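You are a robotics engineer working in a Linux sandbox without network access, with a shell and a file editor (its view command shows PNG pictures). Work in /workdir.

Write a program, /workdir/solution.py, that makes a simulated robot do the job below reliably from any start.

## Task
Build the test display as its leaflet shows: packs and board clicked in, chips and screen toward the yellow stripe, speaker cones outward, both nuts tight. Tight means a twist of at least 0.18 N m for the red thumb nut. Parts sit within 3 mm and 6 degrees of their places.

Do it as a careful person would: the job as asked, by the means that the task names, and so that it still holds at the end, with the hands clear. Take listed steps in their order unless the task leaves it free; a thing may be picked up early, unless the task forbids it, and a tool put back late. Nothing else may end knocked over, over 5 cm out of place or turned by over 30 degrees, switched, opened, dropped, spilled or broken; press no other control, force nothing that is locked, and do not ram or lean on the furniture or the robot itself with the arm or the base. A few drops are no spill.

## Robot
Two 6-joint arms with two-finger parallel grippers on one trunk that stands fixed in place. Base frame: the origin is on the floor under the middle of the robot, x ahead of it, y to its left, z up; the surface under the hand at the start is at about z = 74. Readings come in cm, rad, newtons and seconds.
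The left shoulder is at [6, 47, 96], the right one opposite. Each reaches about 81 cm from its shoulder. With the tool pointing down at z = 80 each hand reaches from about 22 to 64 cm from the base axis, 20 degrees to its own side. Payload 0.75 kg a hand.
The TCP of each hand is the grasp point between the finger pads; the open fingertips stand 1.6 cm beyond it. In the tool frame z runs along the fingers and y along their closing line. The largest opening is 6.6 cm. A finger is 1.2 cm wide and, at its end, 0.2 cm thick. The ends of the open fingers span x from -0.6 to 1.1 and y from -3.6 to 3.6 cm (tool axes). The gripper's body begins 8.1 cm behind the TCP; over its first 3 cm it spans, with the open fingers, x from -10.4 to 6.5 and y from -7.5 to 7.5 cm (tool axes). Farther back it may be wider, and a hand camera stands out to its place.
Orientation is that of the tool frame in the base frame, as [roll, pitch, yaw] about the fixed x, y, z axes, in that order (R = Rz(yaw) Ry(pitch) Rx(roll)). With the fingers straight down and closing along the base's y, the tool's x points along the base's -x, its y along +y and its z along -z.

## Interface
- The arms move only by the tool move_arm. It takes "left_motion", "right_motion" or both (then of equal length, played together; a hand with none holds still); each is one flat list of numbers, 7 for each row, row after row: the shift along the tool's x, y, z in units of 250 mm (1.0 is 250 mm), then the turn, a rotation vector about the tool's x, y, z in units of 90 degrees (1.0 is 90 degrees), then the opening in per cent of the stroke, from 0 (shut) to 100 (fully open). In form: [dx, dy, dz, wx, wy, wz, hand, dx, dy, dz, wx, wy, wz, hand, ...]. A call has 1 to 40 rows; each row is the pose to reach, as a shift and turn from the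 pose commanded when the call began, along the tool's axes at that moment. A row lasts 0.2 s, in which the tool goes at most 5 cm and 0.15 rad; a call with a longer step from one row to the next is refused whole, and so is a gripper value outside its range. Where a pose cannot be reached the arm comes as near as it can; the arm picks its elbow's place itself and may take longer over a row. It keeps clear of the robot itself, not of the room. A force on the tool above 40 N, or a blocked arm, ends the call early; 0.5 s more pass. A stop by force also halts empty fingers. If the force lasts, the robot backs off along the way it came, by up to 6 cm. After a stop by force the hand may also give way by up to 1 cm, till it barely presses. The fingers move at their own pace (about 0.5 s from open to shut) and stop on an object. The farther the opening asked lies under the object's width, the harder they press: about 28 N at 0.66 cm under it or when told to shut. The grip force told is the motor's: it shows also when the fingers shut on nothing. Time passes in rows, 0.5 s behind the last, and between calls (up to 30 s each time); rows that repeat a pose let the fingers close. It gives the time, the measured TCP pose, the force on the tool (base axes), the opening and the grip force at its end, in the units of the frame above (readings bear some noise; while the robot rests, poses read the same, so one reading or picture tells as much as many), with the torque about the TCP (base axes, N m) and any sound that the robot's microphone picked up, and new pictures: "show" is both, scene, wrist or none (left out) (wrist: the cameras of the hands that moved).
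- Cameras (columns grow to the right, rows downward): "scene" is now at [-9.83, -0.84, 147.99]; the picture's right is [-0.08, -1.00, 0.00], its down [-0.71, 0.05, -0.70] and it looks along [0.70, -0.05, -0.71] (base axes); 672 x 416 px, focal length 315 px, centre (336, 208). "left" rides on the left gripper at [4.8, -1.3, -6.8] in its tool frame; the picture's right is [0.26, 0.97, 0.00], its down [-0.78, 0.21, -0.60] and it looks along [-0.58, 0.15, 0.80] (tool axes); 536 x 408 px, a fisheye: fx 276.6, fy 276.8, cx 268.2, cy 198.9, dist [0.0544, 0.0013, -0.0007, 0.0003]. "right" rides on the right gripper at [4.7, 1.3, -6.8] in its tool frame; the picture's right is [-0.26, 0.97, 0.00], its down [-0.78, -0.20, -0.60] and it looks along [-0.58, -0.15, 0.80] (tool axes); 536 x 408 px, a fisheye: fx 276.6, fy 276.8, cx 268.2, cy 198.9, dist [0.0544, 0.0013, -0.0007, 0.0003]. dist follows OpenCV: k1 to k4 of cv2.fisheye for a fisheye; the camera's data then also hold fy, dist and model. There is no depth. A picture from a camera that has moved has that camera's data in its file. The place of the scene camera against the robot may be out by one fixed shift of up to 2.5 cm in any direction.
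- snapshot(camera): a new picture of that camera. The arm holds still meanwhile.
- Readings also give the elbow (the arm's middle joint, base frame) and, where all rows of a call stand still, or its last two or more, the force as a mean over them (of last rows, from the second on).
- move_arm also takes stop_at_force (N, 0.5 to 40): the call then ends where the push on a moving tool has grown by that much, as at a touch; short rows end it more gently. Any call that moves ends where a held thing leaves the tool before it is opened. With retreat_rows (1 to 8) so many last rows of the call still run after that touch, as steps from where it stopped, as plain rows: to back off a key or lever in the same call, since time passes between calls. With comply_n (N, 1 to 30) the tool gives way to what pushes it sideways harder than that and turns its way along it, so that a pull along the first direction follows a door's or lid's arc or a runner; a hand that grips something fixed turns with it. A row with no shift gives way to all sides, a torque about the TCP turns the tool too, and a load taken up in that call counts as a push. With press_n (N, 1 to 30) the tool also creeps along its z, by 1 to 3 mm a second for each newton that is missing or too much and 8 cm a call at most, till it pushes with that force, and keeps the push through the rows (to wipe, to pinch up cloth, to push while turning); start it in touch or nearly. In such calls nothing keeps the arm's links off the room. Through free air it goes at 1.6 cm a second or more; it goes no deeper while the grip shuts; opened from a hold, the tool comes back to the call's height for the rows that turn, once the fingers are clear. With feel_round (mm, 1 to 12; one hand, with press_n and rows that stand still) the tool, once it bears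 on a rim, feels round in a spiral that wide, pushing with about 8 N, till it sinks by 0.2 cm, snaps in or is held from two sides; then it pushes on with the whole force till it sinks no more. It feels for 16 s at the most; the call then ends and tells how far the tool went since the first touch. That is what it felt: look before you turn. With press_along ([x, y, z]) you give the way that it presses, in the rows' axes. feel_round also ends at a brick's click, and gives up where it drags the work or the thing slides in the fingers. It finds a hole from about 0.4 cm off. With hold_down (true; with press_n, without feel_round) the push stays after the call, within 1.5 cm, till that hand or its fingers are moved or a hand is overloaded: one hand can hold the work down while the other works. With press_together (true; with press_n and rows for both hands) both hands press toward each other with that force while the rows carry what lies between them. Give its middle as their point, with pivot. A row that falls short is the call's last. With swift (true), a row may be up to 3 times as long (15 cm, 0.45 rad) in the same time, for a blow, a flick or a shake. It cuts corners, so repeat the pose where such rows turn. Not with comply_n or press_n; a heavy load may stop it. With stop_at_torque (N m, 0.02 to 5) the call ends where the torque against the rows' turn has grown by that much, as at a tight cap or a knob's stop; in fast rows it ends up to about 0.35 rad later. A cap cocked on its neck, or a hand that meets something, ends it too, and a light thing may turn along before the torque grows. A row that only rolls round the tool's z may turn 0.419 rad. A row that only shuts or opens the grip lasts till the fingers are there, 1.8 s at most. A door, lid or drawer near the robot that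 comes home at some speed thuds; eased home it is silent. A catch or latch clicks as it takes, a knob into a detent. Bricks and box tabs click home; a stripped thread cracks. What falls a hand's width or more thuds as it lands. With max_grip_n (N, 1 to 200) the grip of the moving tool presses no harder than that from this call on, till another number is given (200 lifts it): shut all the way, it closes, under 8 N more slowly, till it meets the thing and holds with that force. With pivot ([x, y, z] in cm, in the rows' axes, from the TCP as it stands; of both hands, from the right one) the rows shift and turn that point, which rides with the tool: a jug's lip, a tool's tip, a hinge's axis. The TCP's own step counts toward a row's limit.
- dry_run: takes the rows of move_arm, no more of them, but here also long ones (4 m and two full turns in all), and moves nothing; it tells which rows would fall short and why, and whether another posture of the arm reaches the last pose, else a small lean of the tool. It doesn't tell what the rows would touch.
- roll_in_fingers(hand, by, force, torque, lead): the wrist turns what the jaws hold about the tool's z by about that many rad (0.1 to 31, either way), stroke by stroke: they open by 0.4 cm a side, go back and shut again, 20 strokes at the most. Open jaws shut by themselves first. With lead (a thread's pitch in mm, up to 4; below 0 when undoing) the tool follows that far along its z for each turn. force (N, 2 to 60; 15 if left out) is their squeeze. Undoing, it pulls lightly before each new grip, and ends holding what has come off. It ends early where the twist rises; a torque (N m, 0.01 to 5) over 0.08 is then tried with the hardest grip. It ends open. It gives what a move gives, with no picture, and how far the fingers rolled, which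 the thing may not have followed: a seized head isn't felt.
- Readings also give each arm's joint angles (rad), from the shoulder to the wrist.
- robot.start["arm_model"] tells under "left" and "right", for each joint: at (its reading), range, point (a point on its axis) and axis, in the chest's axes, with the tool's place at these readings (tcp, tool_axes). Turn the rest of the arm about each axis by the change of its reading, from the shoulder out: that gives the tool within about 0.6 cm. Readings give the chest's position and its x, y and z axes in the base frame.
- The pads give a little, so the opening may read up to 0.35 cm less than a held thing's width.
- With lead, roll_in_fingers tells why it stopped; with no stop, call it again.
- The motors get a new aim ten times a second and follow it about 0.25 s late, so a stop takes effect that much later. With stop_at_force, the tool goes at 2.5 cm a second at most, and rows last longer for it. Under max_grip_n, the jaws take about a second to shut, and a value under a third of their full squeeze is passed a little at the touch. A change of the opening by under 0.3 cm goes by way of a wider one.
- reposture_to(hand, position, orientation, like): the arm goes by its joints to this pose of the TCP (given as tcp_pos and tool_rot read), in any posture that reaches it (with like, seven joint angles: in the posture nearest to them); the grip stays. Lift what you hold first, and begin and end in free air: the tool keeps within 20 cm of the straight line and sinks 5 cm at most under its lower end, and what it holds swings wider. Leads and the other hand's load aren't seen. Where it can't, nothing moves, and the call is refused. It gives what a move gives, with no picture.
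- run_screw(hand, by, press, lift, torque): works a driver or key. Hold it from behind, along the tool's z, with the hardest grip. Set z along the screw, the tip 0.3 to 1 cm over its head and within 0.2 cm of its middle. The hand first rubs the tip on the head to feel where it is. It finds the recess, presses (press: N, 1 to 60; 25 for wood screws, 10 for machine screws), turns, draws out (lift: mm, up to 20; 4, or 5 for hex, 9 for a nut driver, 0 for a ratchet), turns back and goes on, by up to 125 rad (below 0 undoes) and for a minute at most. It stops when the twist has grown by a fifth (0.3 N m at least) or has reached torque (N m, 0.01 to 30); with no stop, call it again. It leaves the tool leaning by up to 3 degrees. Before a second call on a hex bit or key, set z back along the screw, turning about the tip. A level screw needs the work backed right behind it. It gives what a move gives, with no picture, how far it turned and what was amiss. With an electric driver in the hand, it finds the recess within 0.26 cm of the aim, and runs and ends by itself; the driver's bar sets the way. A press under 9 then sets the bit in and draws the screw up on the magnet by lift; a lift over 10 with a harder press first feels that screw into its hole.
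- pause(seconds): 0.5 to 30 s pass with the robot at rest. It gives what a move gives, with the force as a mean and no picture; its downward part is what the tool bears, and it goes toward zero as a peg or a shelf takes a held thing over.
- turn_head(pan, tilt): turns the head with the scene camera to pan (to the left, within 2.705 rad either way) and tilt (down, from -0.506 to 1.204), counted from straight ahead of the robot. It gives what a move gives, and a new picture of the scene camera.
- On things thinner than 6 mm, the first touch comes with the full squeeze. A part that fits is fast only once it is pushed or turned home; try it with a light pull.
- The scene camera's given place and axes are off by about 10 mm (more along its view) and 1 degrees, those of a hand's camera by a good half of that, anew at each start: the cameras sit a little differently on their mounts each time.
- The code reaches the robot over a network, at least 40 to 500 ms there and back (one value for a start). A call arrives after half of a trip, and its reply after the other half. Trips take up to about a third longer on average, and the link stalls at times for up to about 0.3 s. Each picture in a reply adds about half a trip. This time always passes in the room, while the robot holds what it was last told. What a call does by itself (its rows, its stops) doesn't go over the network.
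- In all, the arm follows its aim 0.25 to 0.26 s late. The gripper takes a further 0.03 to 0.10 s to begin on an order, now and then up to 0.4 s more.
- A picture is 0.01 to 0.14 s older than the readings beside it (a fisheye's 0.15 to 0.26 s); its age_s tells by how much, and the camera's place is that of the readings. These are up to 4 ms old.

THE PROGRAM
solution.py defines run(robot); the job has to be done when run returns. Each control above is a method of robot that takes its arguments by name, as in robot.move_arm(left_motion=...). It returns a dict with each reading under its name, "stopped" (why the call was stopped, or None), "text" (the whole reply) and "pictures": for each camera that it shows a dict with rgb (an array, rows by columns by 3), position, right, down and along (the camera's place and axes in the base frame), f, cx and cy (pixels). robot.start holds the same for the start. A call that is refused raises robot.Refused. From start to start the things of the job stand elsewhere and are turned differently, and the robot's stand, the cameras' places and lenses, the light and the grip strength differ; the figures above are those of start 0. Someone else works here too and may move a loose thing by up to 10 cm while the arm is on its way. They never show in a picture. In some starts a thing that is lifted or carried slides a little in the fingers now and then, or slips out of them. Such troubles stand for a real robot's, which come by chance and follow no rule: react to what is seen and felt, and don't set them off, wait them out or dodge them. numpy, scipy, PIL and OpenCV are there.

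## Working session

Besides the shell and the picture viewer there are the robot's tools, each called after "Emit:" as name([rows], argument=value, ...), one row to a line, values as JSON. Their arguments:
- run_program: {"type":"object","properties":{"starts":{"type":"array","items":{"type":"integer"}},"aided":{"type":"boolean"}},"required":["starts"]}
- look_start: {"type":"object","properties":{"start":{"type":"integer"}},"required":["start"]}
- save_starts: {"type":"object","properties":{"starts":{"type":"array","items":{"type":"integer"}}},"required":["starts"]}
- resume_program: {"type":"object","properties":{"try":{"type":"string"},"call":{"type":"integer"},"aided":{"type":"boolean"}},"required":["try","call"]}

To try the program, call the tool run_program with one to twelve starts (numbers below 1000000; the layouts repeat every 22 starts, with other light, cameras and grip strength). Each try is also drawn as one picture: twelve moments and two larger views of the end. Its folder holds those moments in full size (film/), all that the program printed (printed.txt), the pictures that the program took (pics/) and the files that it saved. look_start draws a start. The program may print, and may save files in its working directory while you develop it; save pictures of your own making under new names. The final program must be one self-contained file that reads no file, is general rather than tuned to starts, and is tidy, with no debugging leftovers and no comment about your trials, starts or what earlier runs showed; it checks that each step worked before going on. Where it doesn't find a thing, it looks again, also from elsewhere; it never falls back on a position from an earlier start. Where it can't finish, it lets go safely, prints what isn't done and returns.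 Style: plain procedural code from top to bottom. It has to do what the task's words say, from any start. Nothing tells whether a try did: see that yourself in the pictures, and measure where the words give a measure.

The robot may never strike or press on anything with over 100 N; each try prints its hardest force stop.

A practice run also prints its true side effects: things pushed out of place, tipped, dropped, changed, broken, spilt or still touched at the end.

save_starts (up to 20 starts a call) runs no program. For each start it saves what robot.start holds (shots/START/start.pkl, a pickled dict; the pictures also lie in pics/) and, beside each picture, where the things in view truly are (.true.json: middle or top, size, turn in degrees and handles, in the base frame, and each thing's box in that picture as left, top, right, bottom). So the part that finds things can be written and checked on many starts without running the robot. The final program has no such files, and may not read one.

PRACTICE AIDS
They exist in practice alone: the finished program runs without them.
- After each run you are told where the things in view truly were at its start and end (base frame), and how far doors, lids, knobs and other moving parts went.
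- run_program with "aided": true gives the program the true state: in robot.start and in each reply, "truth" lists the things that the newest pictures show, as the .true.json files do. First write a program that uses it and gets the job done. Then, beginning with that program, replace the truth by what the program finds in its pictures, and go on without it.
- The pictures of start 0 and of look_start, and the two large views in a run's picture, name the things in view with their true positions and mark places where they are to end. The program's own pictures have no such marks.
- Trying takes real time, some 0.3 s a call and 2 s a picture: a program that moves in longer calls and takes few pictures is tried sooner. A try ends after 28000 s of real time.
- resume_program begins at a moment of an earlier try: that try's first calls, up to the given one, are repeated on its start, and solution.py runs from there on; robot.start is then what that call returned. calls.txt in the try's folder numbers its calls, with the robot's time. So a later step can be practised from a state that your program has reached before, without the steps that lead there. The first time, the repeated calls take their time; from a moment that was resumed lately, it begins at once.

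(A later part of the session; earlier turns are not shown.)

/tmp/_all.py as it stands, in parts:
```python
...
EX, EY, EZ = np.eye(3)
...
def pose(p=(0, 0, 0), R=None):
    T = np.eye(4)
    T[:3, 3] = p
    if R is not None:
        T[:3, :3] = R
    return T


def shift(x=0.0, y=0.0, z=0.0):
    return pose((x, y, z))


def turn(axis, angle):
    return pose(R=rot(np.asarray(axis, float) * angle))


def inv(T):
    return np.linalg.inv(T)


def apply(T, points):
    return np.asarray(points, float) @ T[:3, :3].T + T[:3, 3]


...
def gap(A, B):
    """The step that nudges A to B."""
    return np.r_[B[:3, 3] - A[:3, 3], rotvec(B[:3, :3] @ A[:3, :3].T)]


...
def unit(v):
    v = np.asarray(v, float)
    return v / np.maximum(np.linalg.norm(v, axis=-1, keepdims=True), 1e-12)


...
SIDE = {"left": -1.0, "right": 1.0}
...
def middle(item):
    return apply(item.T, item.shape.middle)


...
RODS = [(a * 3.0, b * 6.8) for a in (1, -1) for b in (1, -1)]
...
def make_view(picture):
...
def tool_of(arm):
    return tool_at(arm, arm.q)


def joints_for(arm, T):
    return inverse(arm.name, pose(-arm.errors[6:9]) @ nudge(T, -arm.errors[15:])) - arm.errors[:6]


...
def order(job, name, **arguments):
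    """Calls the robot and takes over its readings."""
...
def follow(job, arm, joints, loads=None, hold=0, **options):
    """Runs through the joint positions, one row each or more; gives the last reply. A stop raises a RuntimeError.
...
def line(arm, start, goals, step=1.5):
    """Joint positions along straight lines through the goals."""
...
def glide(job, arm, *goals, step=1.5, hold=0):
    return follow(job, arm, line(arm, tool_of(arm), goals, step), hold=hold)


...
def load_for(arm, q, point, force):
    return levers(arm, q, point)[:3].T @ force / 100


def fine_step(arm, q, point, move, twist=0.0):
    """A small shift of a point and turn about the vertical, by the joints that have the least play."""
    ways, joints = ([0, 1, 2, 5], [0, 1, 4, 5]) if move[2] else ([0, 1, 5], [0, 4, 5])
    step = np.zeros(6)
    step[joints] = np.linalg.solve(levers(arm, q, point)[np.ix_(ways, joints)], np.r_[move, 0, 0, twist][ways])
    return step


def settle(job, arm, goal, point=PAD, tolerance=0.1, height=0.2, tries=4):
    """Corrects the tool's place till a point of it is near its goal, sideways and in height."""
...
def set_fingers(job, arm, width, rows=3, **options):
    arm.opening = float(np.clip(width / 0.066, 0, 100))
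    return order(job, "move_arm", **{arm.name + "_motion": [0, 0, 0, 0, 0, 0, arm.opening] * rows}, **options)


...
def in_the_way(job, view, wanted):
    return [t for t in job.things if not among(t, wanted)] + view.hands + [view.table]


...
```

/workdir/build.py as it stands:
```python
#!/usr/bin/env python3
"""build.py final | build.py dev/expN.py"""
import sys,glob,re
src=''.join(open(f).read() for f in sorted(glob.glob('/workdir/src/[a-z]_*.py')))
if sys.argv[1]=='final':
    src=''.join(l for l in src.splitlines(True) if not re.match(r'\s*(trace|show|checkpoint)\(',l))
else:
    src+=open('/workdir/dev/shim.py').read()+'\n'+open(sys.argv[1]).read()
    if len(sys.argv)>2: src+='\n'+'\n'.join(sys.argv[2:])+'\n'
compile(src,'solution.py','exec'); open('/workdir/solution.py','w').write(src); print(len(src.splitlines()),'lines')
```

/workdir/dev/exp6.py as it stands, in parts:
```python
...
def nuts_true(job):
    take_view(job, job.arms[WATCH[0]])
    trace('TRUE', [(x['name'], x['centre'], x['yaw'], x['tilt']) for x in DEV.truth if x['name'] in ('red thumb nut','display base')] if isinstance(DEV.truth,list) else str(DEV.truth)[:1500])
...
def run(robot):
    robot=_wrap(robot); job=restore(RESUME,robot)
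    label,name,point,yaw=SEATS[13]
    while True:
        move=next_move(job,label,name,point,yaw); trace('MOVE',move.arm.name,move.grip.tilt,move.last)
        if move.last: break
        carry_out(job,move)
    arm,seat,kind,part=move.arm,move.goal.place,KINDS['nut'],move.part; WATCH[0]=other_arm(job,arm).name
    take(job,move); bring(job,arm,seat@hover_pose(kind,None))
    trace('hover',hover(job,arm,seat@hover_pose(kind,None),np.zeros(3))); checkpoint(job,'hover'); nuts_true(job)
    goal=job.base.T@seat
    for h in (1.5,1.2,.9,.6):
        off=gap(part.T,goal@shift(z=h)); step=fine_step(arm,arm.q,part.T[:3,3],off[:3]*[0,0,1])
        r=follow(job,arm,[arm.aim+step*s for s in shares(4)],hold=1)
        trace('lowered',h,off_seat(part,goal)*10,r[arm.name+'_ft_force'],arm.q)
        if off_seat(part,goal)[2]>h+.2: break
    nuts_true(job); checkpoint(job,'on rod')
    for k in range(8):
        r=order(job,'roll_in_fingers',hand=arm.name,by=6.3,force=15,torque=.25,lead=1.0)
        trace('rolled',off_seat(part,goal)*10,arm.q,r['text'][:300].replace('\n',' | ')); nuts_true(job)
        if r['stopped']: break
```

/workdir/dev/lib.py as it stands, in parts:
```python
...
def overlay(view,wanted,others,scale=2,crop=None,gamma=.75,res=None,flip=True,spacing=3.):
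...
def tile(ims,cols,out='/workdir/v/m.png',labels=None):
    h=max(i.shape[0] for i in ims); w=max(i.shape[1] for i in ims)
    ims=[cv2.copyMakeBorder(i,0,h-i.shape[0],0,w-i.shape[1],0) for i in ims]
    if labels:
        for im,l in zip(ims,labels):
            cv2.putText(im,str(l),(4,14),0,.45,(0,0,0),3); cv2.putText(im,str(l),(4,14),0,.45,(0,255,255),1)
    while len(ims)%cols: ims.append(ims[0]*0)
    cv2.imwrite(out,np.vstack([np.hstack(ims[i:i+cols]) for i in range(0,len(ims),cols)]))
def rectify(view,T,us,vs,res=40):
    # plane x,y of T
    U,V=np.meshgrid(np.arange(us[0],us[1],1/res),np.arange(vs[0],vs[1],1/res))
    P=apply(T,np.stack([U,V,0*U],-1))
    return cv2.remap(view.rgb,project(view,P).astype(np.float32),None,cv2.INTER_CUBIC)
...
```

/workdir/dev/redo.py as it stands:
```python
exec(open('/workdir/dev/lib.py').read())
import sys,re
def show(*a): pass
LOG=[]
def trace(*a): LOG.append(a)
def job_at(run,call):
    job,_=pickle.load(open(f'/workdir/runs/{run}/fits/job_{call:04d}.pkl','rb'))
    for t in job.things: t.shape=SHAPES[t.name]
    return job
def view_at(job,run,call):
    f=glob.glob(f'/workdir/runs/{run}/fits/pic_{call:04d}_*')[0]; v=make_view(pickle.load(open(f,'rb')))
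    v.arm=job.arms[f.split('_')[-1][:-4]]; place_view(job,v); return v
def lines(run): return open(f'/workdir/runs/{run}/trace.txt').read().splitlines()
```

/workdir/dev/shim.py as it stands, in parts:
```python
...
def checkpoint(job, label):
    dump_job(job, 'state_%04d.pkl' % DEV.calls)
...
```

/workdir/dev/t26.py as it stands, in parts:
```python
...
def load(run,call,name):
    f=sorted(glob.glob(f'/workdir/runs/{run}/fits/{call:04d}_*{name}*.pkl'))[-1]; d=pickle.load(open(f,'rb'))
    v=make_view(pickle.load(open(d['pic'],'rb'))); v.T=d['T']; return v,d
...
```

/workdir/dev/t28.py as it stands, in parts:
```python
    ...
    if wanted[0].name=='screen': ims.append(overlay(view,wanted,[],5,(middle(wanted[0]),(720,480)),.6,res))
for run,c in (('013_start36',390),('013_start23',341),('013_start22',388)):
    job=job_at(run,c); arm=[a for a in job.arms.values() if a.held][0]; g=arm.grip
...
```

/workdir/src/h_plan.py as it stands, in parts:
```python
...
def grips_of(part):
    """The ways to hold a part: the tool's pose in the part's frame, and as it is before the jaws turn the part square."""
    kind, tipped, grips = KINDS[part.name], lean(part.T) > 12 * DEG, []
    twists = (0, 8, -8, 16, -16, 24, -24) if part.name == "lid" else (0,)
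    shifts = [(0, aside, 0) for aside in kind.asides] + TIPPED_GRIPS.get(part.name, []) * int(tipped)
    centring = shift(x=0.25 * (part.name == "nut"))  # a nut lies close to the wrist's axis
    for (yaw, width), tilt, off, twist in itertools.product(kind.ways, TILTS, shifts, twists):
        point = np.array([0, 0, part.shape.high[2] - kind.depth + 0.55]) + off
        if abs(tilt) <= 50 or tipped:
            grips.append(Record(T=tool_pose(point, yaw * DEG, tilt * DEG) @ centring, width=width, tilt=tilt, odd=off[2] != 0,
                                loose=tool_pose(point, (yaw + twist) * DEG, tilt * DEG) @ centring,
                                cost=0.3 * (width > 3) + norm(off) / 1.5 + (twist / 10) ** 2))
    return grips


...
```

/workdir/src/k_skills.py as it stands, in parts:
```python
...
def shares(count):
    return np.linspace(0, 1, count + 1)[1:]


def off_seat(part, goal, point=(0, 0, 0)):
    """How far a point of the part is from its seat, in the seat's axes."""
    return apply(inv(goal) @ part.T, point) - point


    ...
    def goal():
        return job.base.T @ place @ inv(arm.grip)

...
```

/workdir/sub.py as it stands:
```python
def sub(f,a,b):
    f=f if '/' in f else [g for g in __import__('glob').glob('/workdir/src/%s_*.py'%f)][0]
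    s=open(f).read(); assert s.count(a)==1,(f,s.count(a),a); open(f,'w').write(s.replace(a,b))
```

Emit:
resume_program(try="013_start33", call=399, aided=true)

```text
start 33: the program ran to its end; ended at 893 s after 21 calls; force stops 0; side effects: mo nut0 is still touched; picture: runs/014_start33/film.png
truly, at the start (base frame, cm): screen panel middle [30.9, 18.0, 78.6], turned -95.0 degrees; back wall middle [51.8, 16.3, 78.6], turned -95.0 degrees; display lid middle [51.9, -6.5, 76.7], turned -82.0 degrees; slotted post middle [49.5, -20.2, 78.8], turned -89.0 degrees; slotted post middle [49.7, -27.2, 78.8], turned -89.0 degrees; slotted post middle [55.0, -20.1, 78.8], turned -89.0 degrees; slotted post middle [55.2, -27.1, 78.8], turned -89.0 degrees; speaker plate middle [45.5, 20.9, 78.6], turned -95.0 degrees; speaker plate middle [44.9, 12.8, 78.6], turned -95.0 degrees; driver board middle [37.6, 17.5, 77.9], turned -95.0 degrees; battery pack middle [42.0, -20.3, 77.9], turned -89.0 degrees; red thumb nut middle [32.8, -22.0, 75.3], turned -15.0 degrees; battery pack middle [42.2, -27.5, 77.9], turned -89.0 degrees; red thumb nut middle [37.8, -29.4, 75.3], turned 109.0 degrees; post board middle [44.6, -23.8, 75.2], turned -89.0 degrees; panel rack middle [41.4, 17.2, 74.8], turned -95.0 degrees
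truly, at the end (base frame, cm): screen panel middle [32.5, -4.6, 79.8], turned -90.0 degrees; back wall middle [38.5, -4.4, 79.8], turned -90.0 degrees; display lid middle [35.6, -4.4, 85.0], turned -90.0 degrees; slotted post middle [32.5, 2.3, 79.5], turned 1.0 degrees; slotted post middle [38.5, -11.3, 79.5], turned 1.0 degrees; slotted post middle [38.5, 2.3, 79.5], turned 0.0 degrees; slotted post middle [32.5, -11.3, 79.5], turned 180.0 degrees; red thumb nut middle [38.5, -11.3, 85.4], turned 144.0 degrees; red thumb nut middle [37.6, -29.5, 75.3], turned 109.0 degrees; display base middle [35.5, -4.5, 79.8], turned -90.0 degrees; post board middle [44.4, -24.0, 75.2], turned -89.0 degrees; lid rest middle [51.9, -6.5, 74.7], turned -82.0 degrees; panel rack middle [41.4, 17.2, 74.8], turned -95.0 degrees; display leaflet middle [70.4, -7.0, 87.3], turned -86.0 degrees; clean filter middle [31.0, 34.7, 77.1], turned 90.0 degrees
```

```bash
cd /workdir; cut -c1-520 runs/014_start33/trace.txt; grep -A12 roll_in runs/014_start33/log.txt | cut -c1-600 | head -40
```

```text
399 0s plan nut 4.43 [('right', 0, 2.6, 0.0, 0)]
399 0s plan nut 4.25 [('right', 0, 2.6, 0.0, 0)]
399 0s MOVE right 0 True
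402 827s measure nut right 0.90 58 [-2.66 -1.46 0.59 -0.29 0.48 -0.02] 
404 830s measure nut right 0.82 100 [0.42 1.37 -0.98 0.99 -0.34 0.00] 
405 831s settle 0 [-0.88 -0.76 -1.00] [0.29 -0.10 -0.38]
406 833s settle 0 [0.09 -0.04 0.07] [0.03 0.18 0.13]
407 834s gripped 2.30 [-0.39 -0.23 -0.66 0.07 0.30 -0.07]
408 836s lifted 2.30
411 846s settle 0 [0.32 -0.35 0.96] [0.34 0.11 -0.00]
413 846s measure base left 0.63 918 [0.33 -0.23 0.04 -0.13 -0.14 -0.09] 
413 846s measure base right 0.56 130 [-0.86 -0.14 -0.06 0.03 0.00 -0.18] 
413 846s measure nut left 0.62 23 [1.12 0.05 -0.80 -0.06 -1.61 0.02] 
413 846s measure nut right 0.72 120 [0.95 -0.29 -0.89 -0.06 -0.85 0.01] 
413 846s hover 0 [2.54 0.53 -2.12] grip [-1.78 -0.10 1.32 0.03 -2.12 0.01]
413 846s settle 0 [-2.55 -0.50 2.12] [0.40 2.25 -0.21]
414 848s settle 1 [-0.22 -1.23 0.17] [-0.02 0.16 -0.47]
415 849s settle 2 [-0.53 0.12 0.15] [0.12 -0.00 0.45]
415 849s hover True
415 849s CHECKPOINT hover real 970 cpu 3 rss ['138264']
416 849s TRUE [('red thumb nut', [38.4, -11.3, 87.0], -70.0, 2), ('red thumb nut', [37.6, -29.5, 75.3], 109.0, 0), ('display base', [35.5, -4.5, 79.8], -90.0, 0)]
417 851s lowered 1.50 [0.68 0.27 17.1] [-3.7, -4.2, 1.7] [0.84 0.54 1.40 0.01 1.20 0.81]
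418 851s TRUE [('red thumb nut', [38.5, -11.2, 86.7], -70.0, 2), ('red thumb nut', [37.6, -29.5, 75.3], 109.0, 0), ('display base', [35.5, -4.5, 79.8], -90.0, 0)]
418 851s CHECKPOINT on rod real 976 cpu 3 rss ['138264']
419 892s STOPPED the arm has no room for the strokes
419 892s rolled [-2.20 -2.86 9.75] [0.83 0.54 1.42 0.02 1.18 3.06] clock: 892.4 | left_tcp_pos: [23.95, -1.3, 93.96] | left_tool_rot: [2.992, 0.431, 2.344] | left_ft_force: [-1.1, 1.3, 1.2] | left_torque: [0.02, 0.03, -0.01] | left_gripper_width: 6.59 | left_grip_force: 0.0 | left_joint angles: [1.349, 0.398, 0.0, 1.492, -0.421, 0.998, 0.768] | left_elbow: [9.8, 30.31, 121.31] | rig
420 892s TRUE [('red thumb nut', [38.5, -11.3, 85.4], 144.0, 0), ('red thumb nut', [37.6, -29.5, 75.3], 109.0, 0), ('display base', [35.5, -4.5, 79.8], -90.0, 0)]
#419 roll_in_fingers {'hand': 'right', 'by': 6.3, 'force': 15, 'torque': 0.25, 'lead': 1.0} rows=[]
clock: 892.4
left_tcp_pos: [23.95, -1.3, 93.96]
left_tool_rot: [2.992, 0.431, 2.344]
left_ft_force: [-1.1, 1.3, 1.2]
left_torque: [0.02, 0.03, -0.01]
left_gripper_width: 6.59
left_grip_force: 0.0
left_joint angles: [1.349, 0.398, 0.0, 1.492, -0.421, 0.998, 0.768]
left_elbow: [9.8, 30.31, 121.31]
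right_tcp_pos: [38.33, -10.97, 87.33]
right_tool_rot: [-3.124, -0.005, 0.909]
right_ft_force: [1.6, 2.1, 1.2]
```

```bash
cd /workdir; grep -A32 roll_in runs/014_start33/log.txt | cut -c1-600 | sed -n 10,33p; grep -A20 "^#417" runs/014_start33/log.txt | grep right_; python3 fv.py -n 014_start33 3 1 0 p416 p418 p420 p413 p404
```

```text
left_elbow: [9.8, 30.31, 121.31]
right_tcp_pos: [38.33, -10.97, 87.33]
right_tool_rot: [-3.124, -0.005, 0.909]
right_ft_force: [1.6, 2.1, 1.2]
right_torque: [-0.21, 0.09, 0.05]
right_gripper_width: 2.53
right_grip_force: 12.8
right_joint angles: [0.833, 0.541, 0.0, 1.419, 0.019, 1.178, 3.056]
right_elbow: [19.8, -31.82, 118.71]
chest position: [0.0, 0.01, 96.0]
chest axes: [[1.0, 0.0, 0.0], [0.0, 1.0, 0.0], [0.0, 0.0, 1.0]]
head pan, tilt: [0.0, 0.852]
fingers rolled: 2.845
strokes: 6
stopped: the arm has no room for the strokes
#420 snapshot {'camera': 'left'} rows=[]
taken
right_tcp_pos: [38.32, -10.74, 88.06]
right_tool_rot: [3.133, -0.002, -3.119]
right_ft_force: [-3.7, -4.2, 1.7]
right_torque: [-0.12, 0.2, -0.02]
right_gripper_width: 2.3
right_grip_force: 33.1
right_joint angles: [0.84, 0.536, 0.0, 1.4, 0.009, 1.201, 0.813]
right_elbow: [19.7, -31.79, 118.71]
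6 tiles
```

View /workdir/v/m.png

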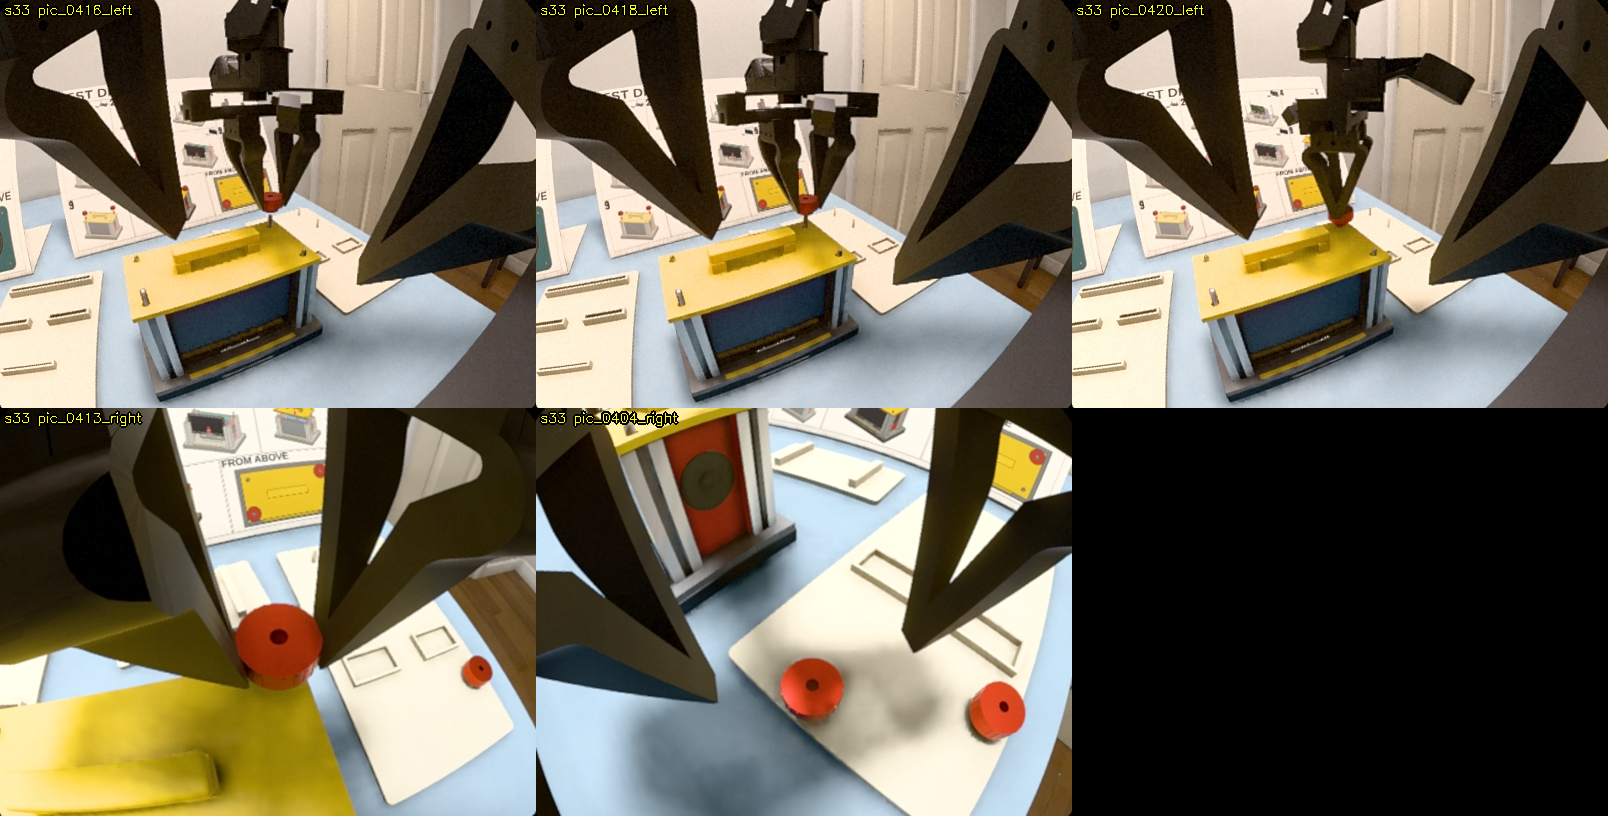

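```bash
cd /workdir; python3 - <<'E'
from sub import sub
sub('h','centring = shift(x=0.25 * (part.name == "nut"))','centring = shift(x=0.08 * (part.name == "nut"))')
s=open('dev/exp6.py').read()
a=s.index("    for h in (1.5")
s=s[:a]+'''    def tq(r): return 'F',r[arm.name+'_ft_force'],'T',r[arm.name+'_torque'],'lag',(arm.aim-arm.q)*1000,arm.width,r[arm.name+'_grip_force']
    for h in (1.4,1.1,.8,.5,.2):
        off=gap(part.T,goal@shift(z=h)); step=fine_step(arm,arm.q,part.T[:3,3],off[:3]*[0,0,1])
        r=follow(job,arm,[arm.aim+step*s for s in shares(4)],hold=1)
        trace('lowered',h,off_seat(part,goal)*10,*tq(r))
        if off_seat(part,goal)[2]>h+.3: break
    nuts_true(job)
    h=off_seat(part,goal)[2]; grip=inv(arm.grip)
    def at(a,h): return job.base.T@seat@shift(z=h)@turn(EZ,a)@grip
    q5=arm.q[5]*SIDE[arm.name]; lo,hi=q5-2.2,q5+2.2   # a falls = clockwise
    trace('range',lo,hi,joints_for(arm,at(lo,h)),joints_for(arm,at(hi,h)))
    a0=0
    for k in range(12):
        tight=False
        for a1 in np.linspace(a0,lo,4)[1:]:
            js=[joints_for(arm,at(a,h)) for a in np.linspace(a0,a1,int(abs(a1-a0)/.13)+2)[1:]]
            try: r=follow(job,arm,js,[load_for(arm,q,goal[:3,3],-EZ*1.5) for q in js],hold=1,stop_at_torque=.12)
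            except RuntimeError as e:
                trace('STOP',e); r=order(job,'pause',seconds=.5); tight=True
            a0=a1; trace('turned',k,a1,gap(at(a1,h),tool_of(arm))*[10,10,10,57,57,57],*tq(r))
            if tight: break
        nuts_true(job)
        if tight: break
        h=max(h+gap(at(a1,h),tool_of(arm))[2],0); arm.held=None; grip=move.grip.T
        set_fingers(job,arm,3.5); 
        follow(job,arm,[joints_for(arm,at(a,h)) for a in np.linspace(lo,hi,36)],hold=1); a0=hi
        settle(job,arm,at(hi,h)); r=set_fingers(job,arm,0,5,max_grip_n=15); trace('regrip',h,*tq(r))
    checkpoint(job,'snug')
    for k in range(14):
        r=follow(job,arm,[arm.aim+np.eye(6)[5]*SIDE[arm.name]*.03*(1+(k>7)*2)],[np.zeros(6)],hold=2); trace('tighten',arm.q[5]*1000,*tq(r))
        if k%4==3: nuts_true(job)
        if k==9: set_fingers(job,arm,0,5,max_grip_n=200)
        if abs(r[arm.name+'_torque'][2])>.6: break
    nuts_true(job); set_fingers(job,arm,3.5); glide(job,arm,shift(z=5)@tool_of(arm))
'''
open('dev/exp6.py','w').write(s)
E
python3 build.py dev/exp6.py "RESUME='/workdir/runs/013_start33/state_0399.pkl'" "LIMIT=2500"
```

```text
1999 lines
```

Emit:
resume_program(try="013_start33", call=399, aided=true)

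```text
start 33: the program ran to its end; ended at 1094 s after 117 calls; force stops 0; side effects: none; picture: runs/015_start33/film.png
truly, at the start (base frame, cm): screen panel middle [30.9, 18.0, 78.6], turned -95.0 degrees; back wall middle [51.8, 16.3, 78.6], turned -95.0 degrees; display lid middle [51.9, -6.5, 76.7], turned -82.0 degrees; slotted post middle [49.5, -20.2, 78.8], turned -89.0 degrees; slotted post middle [49.7, -27.2, 78.8], turned -89.0 degrees; slotted post middle [55.0, -20.1, 78.8], turned -89.0 degrees; slotted post middle [55.2, -27.1, 78.8], turned -89.0 degrees; speaker plate middle [45.5, 20.9, 78.6], turned -95.0 degrees; speaker plate middle [44.9, 12.8, 78.6], turned -95.0 degrees; driver board middle [37.6, 17.5, 77.9], turned -95.0 degrees; battery pack middle [42.0, -20.3, 77.9], turned -89.0 degrees; red thumb nut middle [32.8, -22.0, 75.3], turned -15.0 degrees; battery pack middle [42.2, -27.5, 77.9], turned -89.0 degrees; red thumb nut middle [37.8, -29.4, 75.3], turned 109.0 degrees; post board middle [44.6, -23.8, 75.2], turned -89.0 degrees; panel rack middle [41.4, 17.2, 74.8], turned -95.0 degrees
truly, at the end (base frame, cm): screen panel middle [32.6, -4.6, 79.8], turned -90.0 degrees; display lid middle [35.6, -4.4, 85.0], turned -90.0 degrees; slotted post middle [32.5, 2.3, 79.5], turned 1.0 degrees; slotted post middle [38.5, -11.3, 79.5], turned 1.0 degrees; slotted post middle [38.6, 2.3, 79.5], turned 0.0 degrees; slotted post middle [32.5, -11.3, 79.5], turned 180.0 degrees; speaker plate middle [35.6, 2.0, 79.8], turned -180.0 degrees; red thumb nut middle [38.5, -11.3, 84.9], turned 146.0 degrees; red thumb nut middle [37.6, -29.5, 75.3], turned 109.0 degrees; display base middle [35.5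, -4.5, 79.8], turned -90.0 degrees; post board middle [44.4, -24.0, 75.2], turned -89.0 degrees; lid rest middle [51.9, -6.5, 74.7], turned -82.0 degrees; panel rack middle [41.4, 17.2, 74.8], turned -95.0 degrees; display leaflet middle [70.4, -7.0, 87.3], turned -86.0 degrees; clean filter middle [31.0, 34.7, 77.1], turned 90.0 degrees; red scrap tray middle [45.5, 34.2, 75.8], turned -90.0 degrees
```

```bash
cd /workdir; sed -e "s/, ('red thumb nut', \[37.6, -29.5, 75.3\], 109.0, 0)//" -e "s/'red thumb nut', //; s/'display base', //" runs/015_start33/trace.txt | grep -v "settle\|measure" | cut -c1-190
```

```text
399 0s plan nut 4.42 [('right', 0, 2.6, 0.0, 0)]
399 0s plan nut 4.24 [('right', 0, 2.6, 0.0, 0)]
399 0s MOVE right 0 True
407 834s gripped 2.34 [0.57 -0.10 0.41 0.42 0.29 -0.02]
408 836s lifted 2.34
413 846s hover 0 [0.18 0.94 -0.66] grip [-0.24 -0.07 0.66 -0.03 -3.02 -0.00]
416 848s hover 1 [0.62 -0.19 -0.48] grip [-0.21 -0.08 0.45 -0.01 -0.55 -0.00]
416 848s hover True
416 848s CHECKPOINT hover real 33 cpu 3 rss ['139504']
417 848s TRUE [([38.6, -11.3, 87.0], -69.0, 2), ([35.5, -4.5, 79.8], -90.0, 0)]
418 850s lowered 1.40 [1.29 0.64 15.1] F [-3.4, -3.2, 1.2] T [-0.22, 0.13, 0.04] lag [-0.08 0.42 0.97 0.28 0.69 -0.04] 2.34 33.10
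419 852s lowered 1.10 [1.69 1.13 13.3] F [-8.1, -7.8, 4.3] T [0.08, 0.01, -0.02] lag [-0.07 1.96 0.92 0.11 -0.03 -0.94] 2.34 33.00
420 854s lowered 0.80 [2.05 1.60 13.1] F [-6.0, -7.1, 10.2] T [-0.3, 0.19, 0.06] lag [0.62 4.77 1.31 -1.56 -2.17 1.58] 2.30 32.60
421 854s TRUE [([38.7, -11.1, 86.3], -69.0, 2), ([35.5, -4.5, 79.8], -90.0, 0)]
421 854s range -1.41 2.99 [0.82 0.50 1.48 0.03 1.10 2.19] [0.87 0.50 1.47 -0.07 1.11 -2.11]
422 856s turned 0 -0.47 [-0.57 -1.08 -6.74 -0.62 0.30 -0.18] F [9.8, 10.3, -3.8] T [-0.09, -0.02, 0.02] lag [-1.18 -9.34 -0.60 3.17 3.54 -5.27] 2.30 32.70
423 857s turned 0 -0.94 [-0.40 -1.14 -7.18 -0.60 0.47 -0.22] F [9.8, 11.4, -2.8] T [-0.2, 0.1, 0.02] lag [0.22 -11.5 1.18 0.77 2.15 -3.92] 2.30 33.00
424 859s turned 0 -1.41 [-0.89 -1.10 -7.47 -0.36 0.35 -0.11] F [10.3, 10.2, -3.1] T [-0.08, 0.18, -0.02] lag [0.10 -8.23 -5.74 -0.88 10.5 -1.19] 2.30 33.00
425 859s TRUE [([38.5, -11.3, 85.6], -150.0, 2), ([35.5, -4.5, 79.8], -90.0, 0)]
430 873s regrip 0.57 F [6.4, 7.8, -0.5] T [-0.24, 0.06, 0.04] lag [0.84 0.90 -0.60 0.97 -0.06 -2.33] 2.50 13.10
431 878s turned 1 1.52 [-0.11 -1.16 0.16 0.00 0.21 0.35] F [-8.8, -9.3, 3.0] T [0.13, -0.16, 0.07] lag [2.60 4.62 -0.48 -2.97 -1.88 9.87] 2.50 12.90
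432 881s turned 1 0.05 [-0.68 -0.37 0.35 0.04 0.14 0.17] F [8.0, 8.6, 0.9] T [-0.34, 0.18, 0.03] lag [0.40 5.14 -0.68 -2.55 -0.78 4.36] 2.50 13.00
433 884s turned 1 -1.41 [-0.26 0.03 0.15 0.15 -0.01 0.00] F [8.0, 9.1, 0.1] T [-0.19, 0.23, 0.03] lag [0.22 5.04 -1.22 -1.85 3.16 0.97] 2.50 12.80
434 884s TRUE [([38.5, -11.3, 85.4], -42.0, 0), ([35.5, -4.5, 79.8], -90.0, 0)]
438 897s regrip 0.58 F [7.7, 10.3, 0.7] T [-0.16, 0.21, -0.06] lag [1.03 2.28 -3.04 -2.46 1.46 6.49] 2.43 12.70
439 900s turned 2 1.52 [-0.11 -1.37 0.91 -0.35 0.11 0.35] F [-10.0, -11.1, 4.3] T [0.11, -0.08, 0.08] lag [0.63 4.04 3.26 2.98 -8.35 5.68] 2.34 14.10
440 903s turned 2 0.05 [-0.78 -0.58 0.70 -0.17 0.07 0.68] F [7.2, 9.8, 0.5] T [-0.26, 0.28, 0.0] lag [-0.87 5.12 0.63 1.16 -3.97 10.6] 2.34 14.20
441 906s turned 2 -1.41 [-0.27 0.32 0.51 -0.15 0.05 0.18] F [7.3, 8.6, -0.9] T [-0.07, 0.33, -0.02] lag [-1.31 1.96 5.50 1.07 -5.10 1.43] 2.34 14.20
442 906s TRUE [([38.5, -11.3, 85.3], 76.0, 0), ([35.5, -4.5, 79.8], -90.0, 0)]
445 918s regrip 0.63 F [8.1, 8.5, 0.1] T [-0.07, 0.21, -0.02] lag [0.06 1.54 -2.35 2.45 1.10 -0.96] 2.53 12.60
446 923s turned 3 1.52 [-0.21 -1.37 0.19 -0.24 0.10 0.01] F [-6.7, -8.0, 4.1] T [0.03, -0.06, 0.09] lag [0.95 4.18 0.43 1.74 -4.24 0.43] 2.53 12.70
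447 926s turned 3 0.05 [-0.99 -0.67 -0.00 -0.20 0.12 -0.23] F [8.3, 9.7, 0.3] T [-0.2, 0.22, -0.04] lag [-0.93 4.18 -0.28 0.85 -3.13 -5.35] 2.53 12.90
448 930s turned 3 -1.41 [-0.07 -0.07 -0.30 0.03 0.08 0.24] F [9.4, 9.9, 0.2] T [-0.3, 0.18, 0.07] lag [0.56 2.52 1.57 -1.61 0.16 5.31] 2.53 12.50
449 930s TRUE [([38.5, -11.3, 85.3], -176.0, 0), ([35.5, -4.5, 79.8], -90.0, 0)]
452 942s regrip 0.60 F [-0.1, 0.2, -3.3] T [0.12, -0.27, 0.01] lag [0.71 1.02 -1.04 -0.02 0.04 0.72] 2.46 12.20
453 945s turned 4 1.52 [-0.00 -0.67 -0.01 -0.18 0.10 0.18] F [-8.2, -8.8, 4.2] T [0.04, 0.06, -0.01] lag [0.60 2.33 2.93 0.96 -4.08 3.37] 2.37 13.70
454 948s turned 4 0.05 [-0.09 -0.47 -0.21 -0.02 0.13 -0.00] F [9.2, 9.8, -0.2] T [-0.25, 0.1, 0.05] lag [1.13 2.88 1.24 -1.69 -1.17 1.75] 2.37 13.60
455 952s turned 4 -1.41 [-0.18 -0.77 -0.49 -0.11 0.17 -0.10] F [7.5, 9.6, 0.2] T [-0.16, 0.24, 0.01] lag [1.15 2.30 1.27 -1.05 -2.22 -0.29] 2.37 13.90
456 952s TRUE [([38.5, -11.3, 85.2], -60.0, 0), ([35.5, -4.5, 79.8], -90.0, 0)]
459 963s regrip 0.55 F [7.9, 9.0, -0.2] T [-0.06, 0.21, -0.06] lag [-0.26 1.24 -1.79 2.75 -1.42 -1.42] 2.50 13.00
460 968s turned 5 1.52 [-0.20 -0.68 -0.73 -0.18 0.10 0.40] F [-3.8, -4.9, 3.4] T [-0.17, 0.07, 0.03] lag [0.33 1.83 1.22 0.89 -1.80 7.07] 2.50 13.50
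461 971s turned 5 0.05 [-0.29 -0.69 -0.72 -0.19 0.12 0.17] F [9.8, 11.3, 0.5] T [-0.18, 0.19, -0.04] lag [0.23 1.81 1.26 0.65 -2.16 2.83] 2.50 13.00
462 976s turned 5 -1.41 [-0.27 0.03 -0.80 -0.05 0.18 0.18] F [4.9, 6.4, 0.3] T [0.02, -0.11, 0.08] lag [0.27 0.63 3.04 -2.03 -1.64 4.19] 2.50 13.20
463 976s TRUE [([38.5, -11.3, 85.1], 49.0, 0), ([35.5, -4.5, 79.8], -90.0, 0)]
468 990s regrip 0.47 F [6.2, 6.0, -0.6] T [-0.04, 0.18, -0.03] lag [-0.29 1.05 -1.01 3.78 0.38 -8.76] 2.43 16.00
469 994s turned 6 1.52 [-0.10 -1.00 -0.04 -0.37 -0.12 0.11] F [-6.1, -6.4, 5.7] T [-0.11, -0.03, 0.05] lag [-1.22 3.41 0.92 6.57 -2.95 -1.77] 2.34 13.20
470 997s turned 6 0.05 [-0.58 -0.50 -0.14 -0.07 -0.05 -0.01] F [7.1, 9.5, 0.0] T [-0.3, 0.22, -0.02] lag [-0.80 4.99 -2.20 1.49 1.59 -1.57] 2.34 13.50
471 1001s turned 6 -1.41 [-0.06 0.20 -0.33 -0.07 -0.11 -0.05] F [7.6, 9.8, 0.1] T [-0.16, 0.35, -0.01] lag [-1.34 2.47 1.54 2.42 1.25 -3.31] 2.34 12.90
472 1001s TRUE [([38.5, -11.3, 85.1], 165.0, 0), ([35.5, -4.5, 79.8], -90.0, 0)]
475 1013s regrip 0.44 F [6.3, 5.7, -0.4] T [-0.02, 0.13, -0.02] lag [0.82 0.66 -1.55 2.44 1.17 -0.21] 2.50 12.60
476 1017s turned 7 1.52 [-0.09 -0.18 -0.10 0.06 0.10 0.51] F [-7.0, -8.0, 3.0] T [-0.11, -0.09, 0.04] lag [0.90 3.24 1.02 -2.02 0.08 10.7] 2.50 12.70
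477 1020s turned 7 0.05 [0.11 -0.47 -0.20 0.17 0.15 0.57] F [7.9, 9.9, -0.3] T [-0.38, 0.13, 0.09] lag [2.47 3.88 -0.47 -4.41 1.75 14.1] 2.50 12.30
478 1023s turned 7 -1.41 [0.21 -0.46 -0.86 0.10 0.32 -0.11] F [6.2, 6.1, 0.1] T [0.01, 0.2, 0.02] lag [3.19 0.78 2.55 -5.92 -1.08 3.64] 2.50 12.80
479 1023s TRUE [([38.5, -11.3, 85.0], -87.0, 0), ([35.5, -4.5, 79.8], -90.0, 0)]
483 1036s regrip 0.35 F [5.6, 6.6, 0.1] T [-0.13, 0.2, -0.01] lag [0.86 0.73 -1.90 -2.76 -1.54 2.79] 2.46 12.50
484 1040s turned 8 1.52 [0.04 1.98 -0.47 -0.02 -0.08 0.34] F [-2.8, -1.8, 1.8] T [0.03, 0.15, 0.0] lag [-3.18 -2.00 8.91 1.44 -1.51 2.21] 2.34 13.20
485 1044s turned 8 0.05 [2.12 -0.44 -0.67 -0.17 -0.23 -0.07] F [11.4, 12.6, 0.3] T [-0.13, 0.22, 0.0] lag [1.78 -1.17 6.67 5.33 -0.32 -1.60] 2.34 13.20
486 1048s turned 8 -1.41 [0.29 -2.58 -0.90 -0.28 0.14 0.12] F [6.4, 5.9, 0.0] T [-0.2, 0.23, 0.02] lag [3.48 3.81 -2.91 1.48 -1.28 4.90] 2.34 13.70
487 1048s TRUE [([38.5, -11.3, 85.0], 31.0, 0), ([35.5, -4.5, 79.8], -90.0, 0)]
490 1060s regrip 0.26 F [9.0, 10.2, 0.3] T [-0.12, 0.22, -0.01] lag [-0.23 1.12 -1.63 1.79 1.66 1.01] 2.53 13.00
491 1064s turned 9 1.52 [-0.28 -0.01 -0.06 -0.02 -0.14 0.22] F [-6.3, -6.4, 3.3] T [-0.03, 0.06, 0.02] lag [-1.27 4.36 -0.82 2.35 2.49 1.64] 2.53 13.10
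492 1067s turned 9 0.05 [0.13 -0.53 -0.27 -0.11 -0.22 0.38] F [5.0, 6.4, -0.1] T [0.15, -0.22, 0.08] lag [-0.78 4.39 -1.63 4.41 3.22 4.12] 2.53 13.00
494 1072s turned 9 -1.41 [1.49 -2.60 -0.72 -0.27 0.01 11.9] F [1.0, 1.4, 1.8] T [-0.17, 0.21, -0.17] lag [0.07 19.5 6.85 -0.20 0.21 7.15] 2.34 15.80
495 1072s TRUE [([38.5, -11.3, 84.9], 179.0, 0), ([35.5, -4.5, 79.8], -90.0, 0)]
495 1072s CHECKPOINT snug real 481 cpu 4 rss ['139504']
496 1074s tighten 2020.32 F [0.9, 1.1, 1.7] T [-0.05, 0.24, 0.11] lag [0.07 19.5 6.85 -0.20 0.21 37.2] 2.34 16.10
497 1075s tighten 2042.40 F [-0.4, 0.0, 1.3] T [0.1, 0.13, 0.2] lag [-1.54 19.8 6.30 3.36 0.93 45.1] 2.34 15.60
498 1076s tighten 2072.23 F [0.8, 0.0, 0.1] T [-0.06, 0.22, 0.23] lag [-2.02 20.0 5.90 4.20 0.41 45.2] 2.34 16.50
499 1077s tighten 2099.07 F [-3.8, -5.9, -0.2] T [0.16, -0.22, 0.27] lag [-2.07 19.2 7.39 3.81 -2.65 48.4] 2.34 15.50
500 1077s TRUE [([38.5, -11.3, 84.9], 175.0, 0), ([35.5, -4.5, 79.8], -90.0, 0)]
501 1078s tighten 2129.74 F [0.0, -0.4, 1.5] T [0.06, 0.12, 0.24] lag [-2.91 19.6 6.67 5.73 -1.33 47.7] 2.34 15.70
502 1080s tighten 2156.21 F [0.5, -0.5, 1.2] T [0.09, 0.18, 0.24] lag [-2.35 18.9 7.15 3.37 -2.42 51.3] 2.34 16.30
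503 1081s tighten 2181.89 F [-0.5, -1.3, 1.9] T [0.09, 0.1, 0.28] lag [-3.80 18.8 7.32 6.42 -3.38 55.6] 2.34 15.50
504 1082s tighten 2203.94 F [-0.5, -0.5, 2.1] T [-0.11, -0.19, 0.36] lag [-2.29 19.5 5.86 2.76 -1.62 63.5] 2.34 16.20
505 1082s TRUE [([38.5, -11.3, 84.9], 170.0, 0), ([35.5, -4.5, 79.8], -90.0, 0)]
506 1083s tighten 2294.23 F [3.8, 3.2, 4.2] T [-0.09, 0.29, 0.31] lag [-2.64 20.3 4.04 2.43 -0.80 63.2] 2.34 16.50
507 1085s tighten 2387.60 F [1.1, 3.0, 5.0] T [-0.22, 0.21, 0.3] lag [-2.80 19.8 4.18 3.01 -4.02 59.9] 2.37 16.00
509 1088s tighten 2461.34 F [-1.6, -3.0, 1.9] T [0.07, -0.03, 0.46] lag [-3.46 21.1 2.26 3.09 -3.59 76.1] 2.34 32.40
510 1089s tighten 2548.02 F [-2.5, -2.8, 3.4] T [0.1, 0.1, 0.51] lag [-3.71 20.8 2.91 1.72 -5.43 79.5] 2.34 31.60
511 1089s TRUE [([38.5, -11.3, 84.9], 154.0, 0), ([35.5, -4.5, 79.8], -90.0, 0)]
512 1090s tighten 2629.69 F [-5.0, -4.9, 2.5] T [0.1, -0.06, 0.53] lag [-4.04 20.8 3.71 0.17 -7.29 87.8] 2.34 31.50
513 1091s tighten 2715.65 F [-5.3, -6.0, 2.9] T [0.12, 0.01, 0.57] lag [-5.26 20.6 3.98 2.05 -10.1 91.8] 2.37 32.30
514 1091s TRUE [([38.5, -11.3, 84.9], 146.0, 0), ([35.5, -4.5, 79.8], -90.0, 0)]
```

```bash
cd /workdir
grep -h "STOP" runs/015_start33/trace.txt | cut -c1-300; cat > dev/t30.py <<'E'
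exec(open('/workdir/dev/redo.py').read())
ims=[]
run='015_start33'
for c,sc,what in ((412,6,'nut'),(413,3,'nut'),(404,4,'nut'),(402,6,'nut'),(417,3,'base'),(514,7,'nut')):
    job=job_at(run,c); v=view_at(job,run,c); nut=job.part
    if what=='base': ims.append(overlay(v,[job.base],in_the_way(job,v,[job.base]),sc,(apply(job.base.T,(0,0,10)),(520,420)),.8,spacing=3))
    else: ims.append(overlay(v,[nut],in_the_way(job,v,[nut]),sc,(middle(nut),(520,420)),.8,spacing=4))
tile(ims,3)
E
python3 dev/t30.py
```

```text
493 1071s STOPPED stopped in row 11 (right hand): the torque grew by the amount asked; the commanded pose is now the measured one
493 1071s STOP the right arm was stopped: stopped in row 11 (right hand): the torque grew by the amount asked; the commanded pose is now the measured one
```

View /workdir/v/m.png

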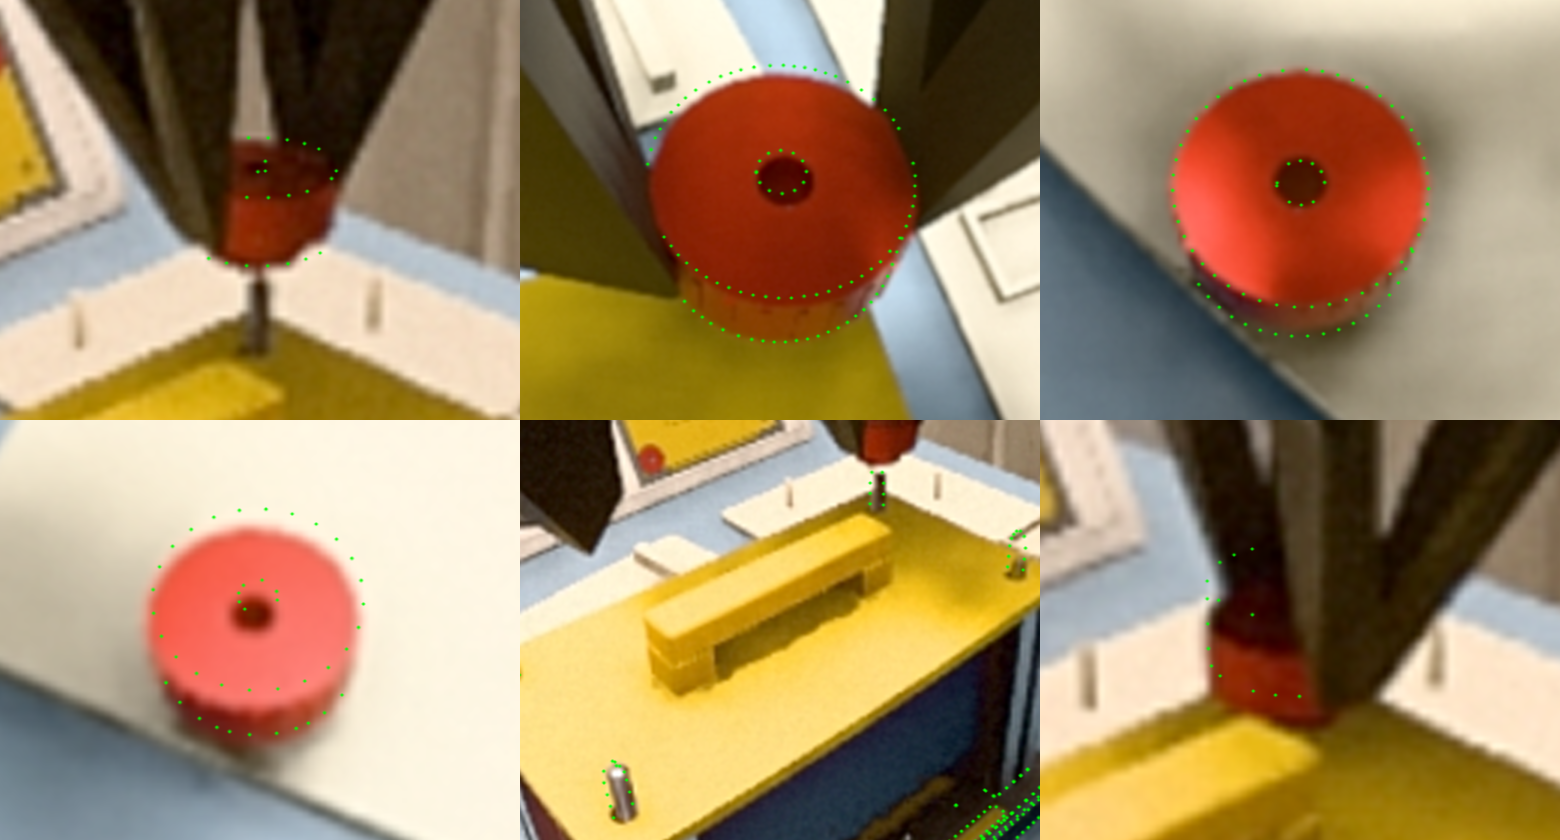

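```bash
cd /workdir; cat > dev/t31.py <<'E'
exec(open('/workdir/dev/redo.py').read())
ims=[];lab=[]
for run in ('013_start33','013_start36'):
    fs=[pickle.load(open(f,'rb')) for f in sorted(glob.glob(f'/workdir/runs/{run}/fits/00[0-2]*_base.pkl'))]
    for d in fs[2:3]+fs[6:7]:
        v=make_view(pickle.load(open(d['pic'],'rb'))); v.T=d['T']; B=d['wanted'][0][1]
        for x,y in RODS:
            p=apply(B,(x,y,0)); n=unit((v.T[:3,3]-p)*[1,1,0]); P=pose(p,np.c_[np.cross(EZ,n),-EZ,np.cross(np.cross(EZ,n),-EZ)])
            im=rectify(v,P,(-.9,.9),(-12.5,-9),90); im=(255*(np.clip(im,0,255)/255)**.8).astype(np.uint8)[...,::-1].copy()
            for z in (10,10.5,11,11.5,12): cv2.line(im,(0,int((12.5-z)*90)),(25,int((12.5-z)*90)),(0,0,255),1); cv2.putText(im,str(z),(0,int((12.5-z)*90)-3),0,.4,(0,0,255))
            ims.append(im); lab.append(f'{x} {y}')
tile(ims,8,labels=lab)
E
python3 dev/t31.py
```

```text
(no output)
```

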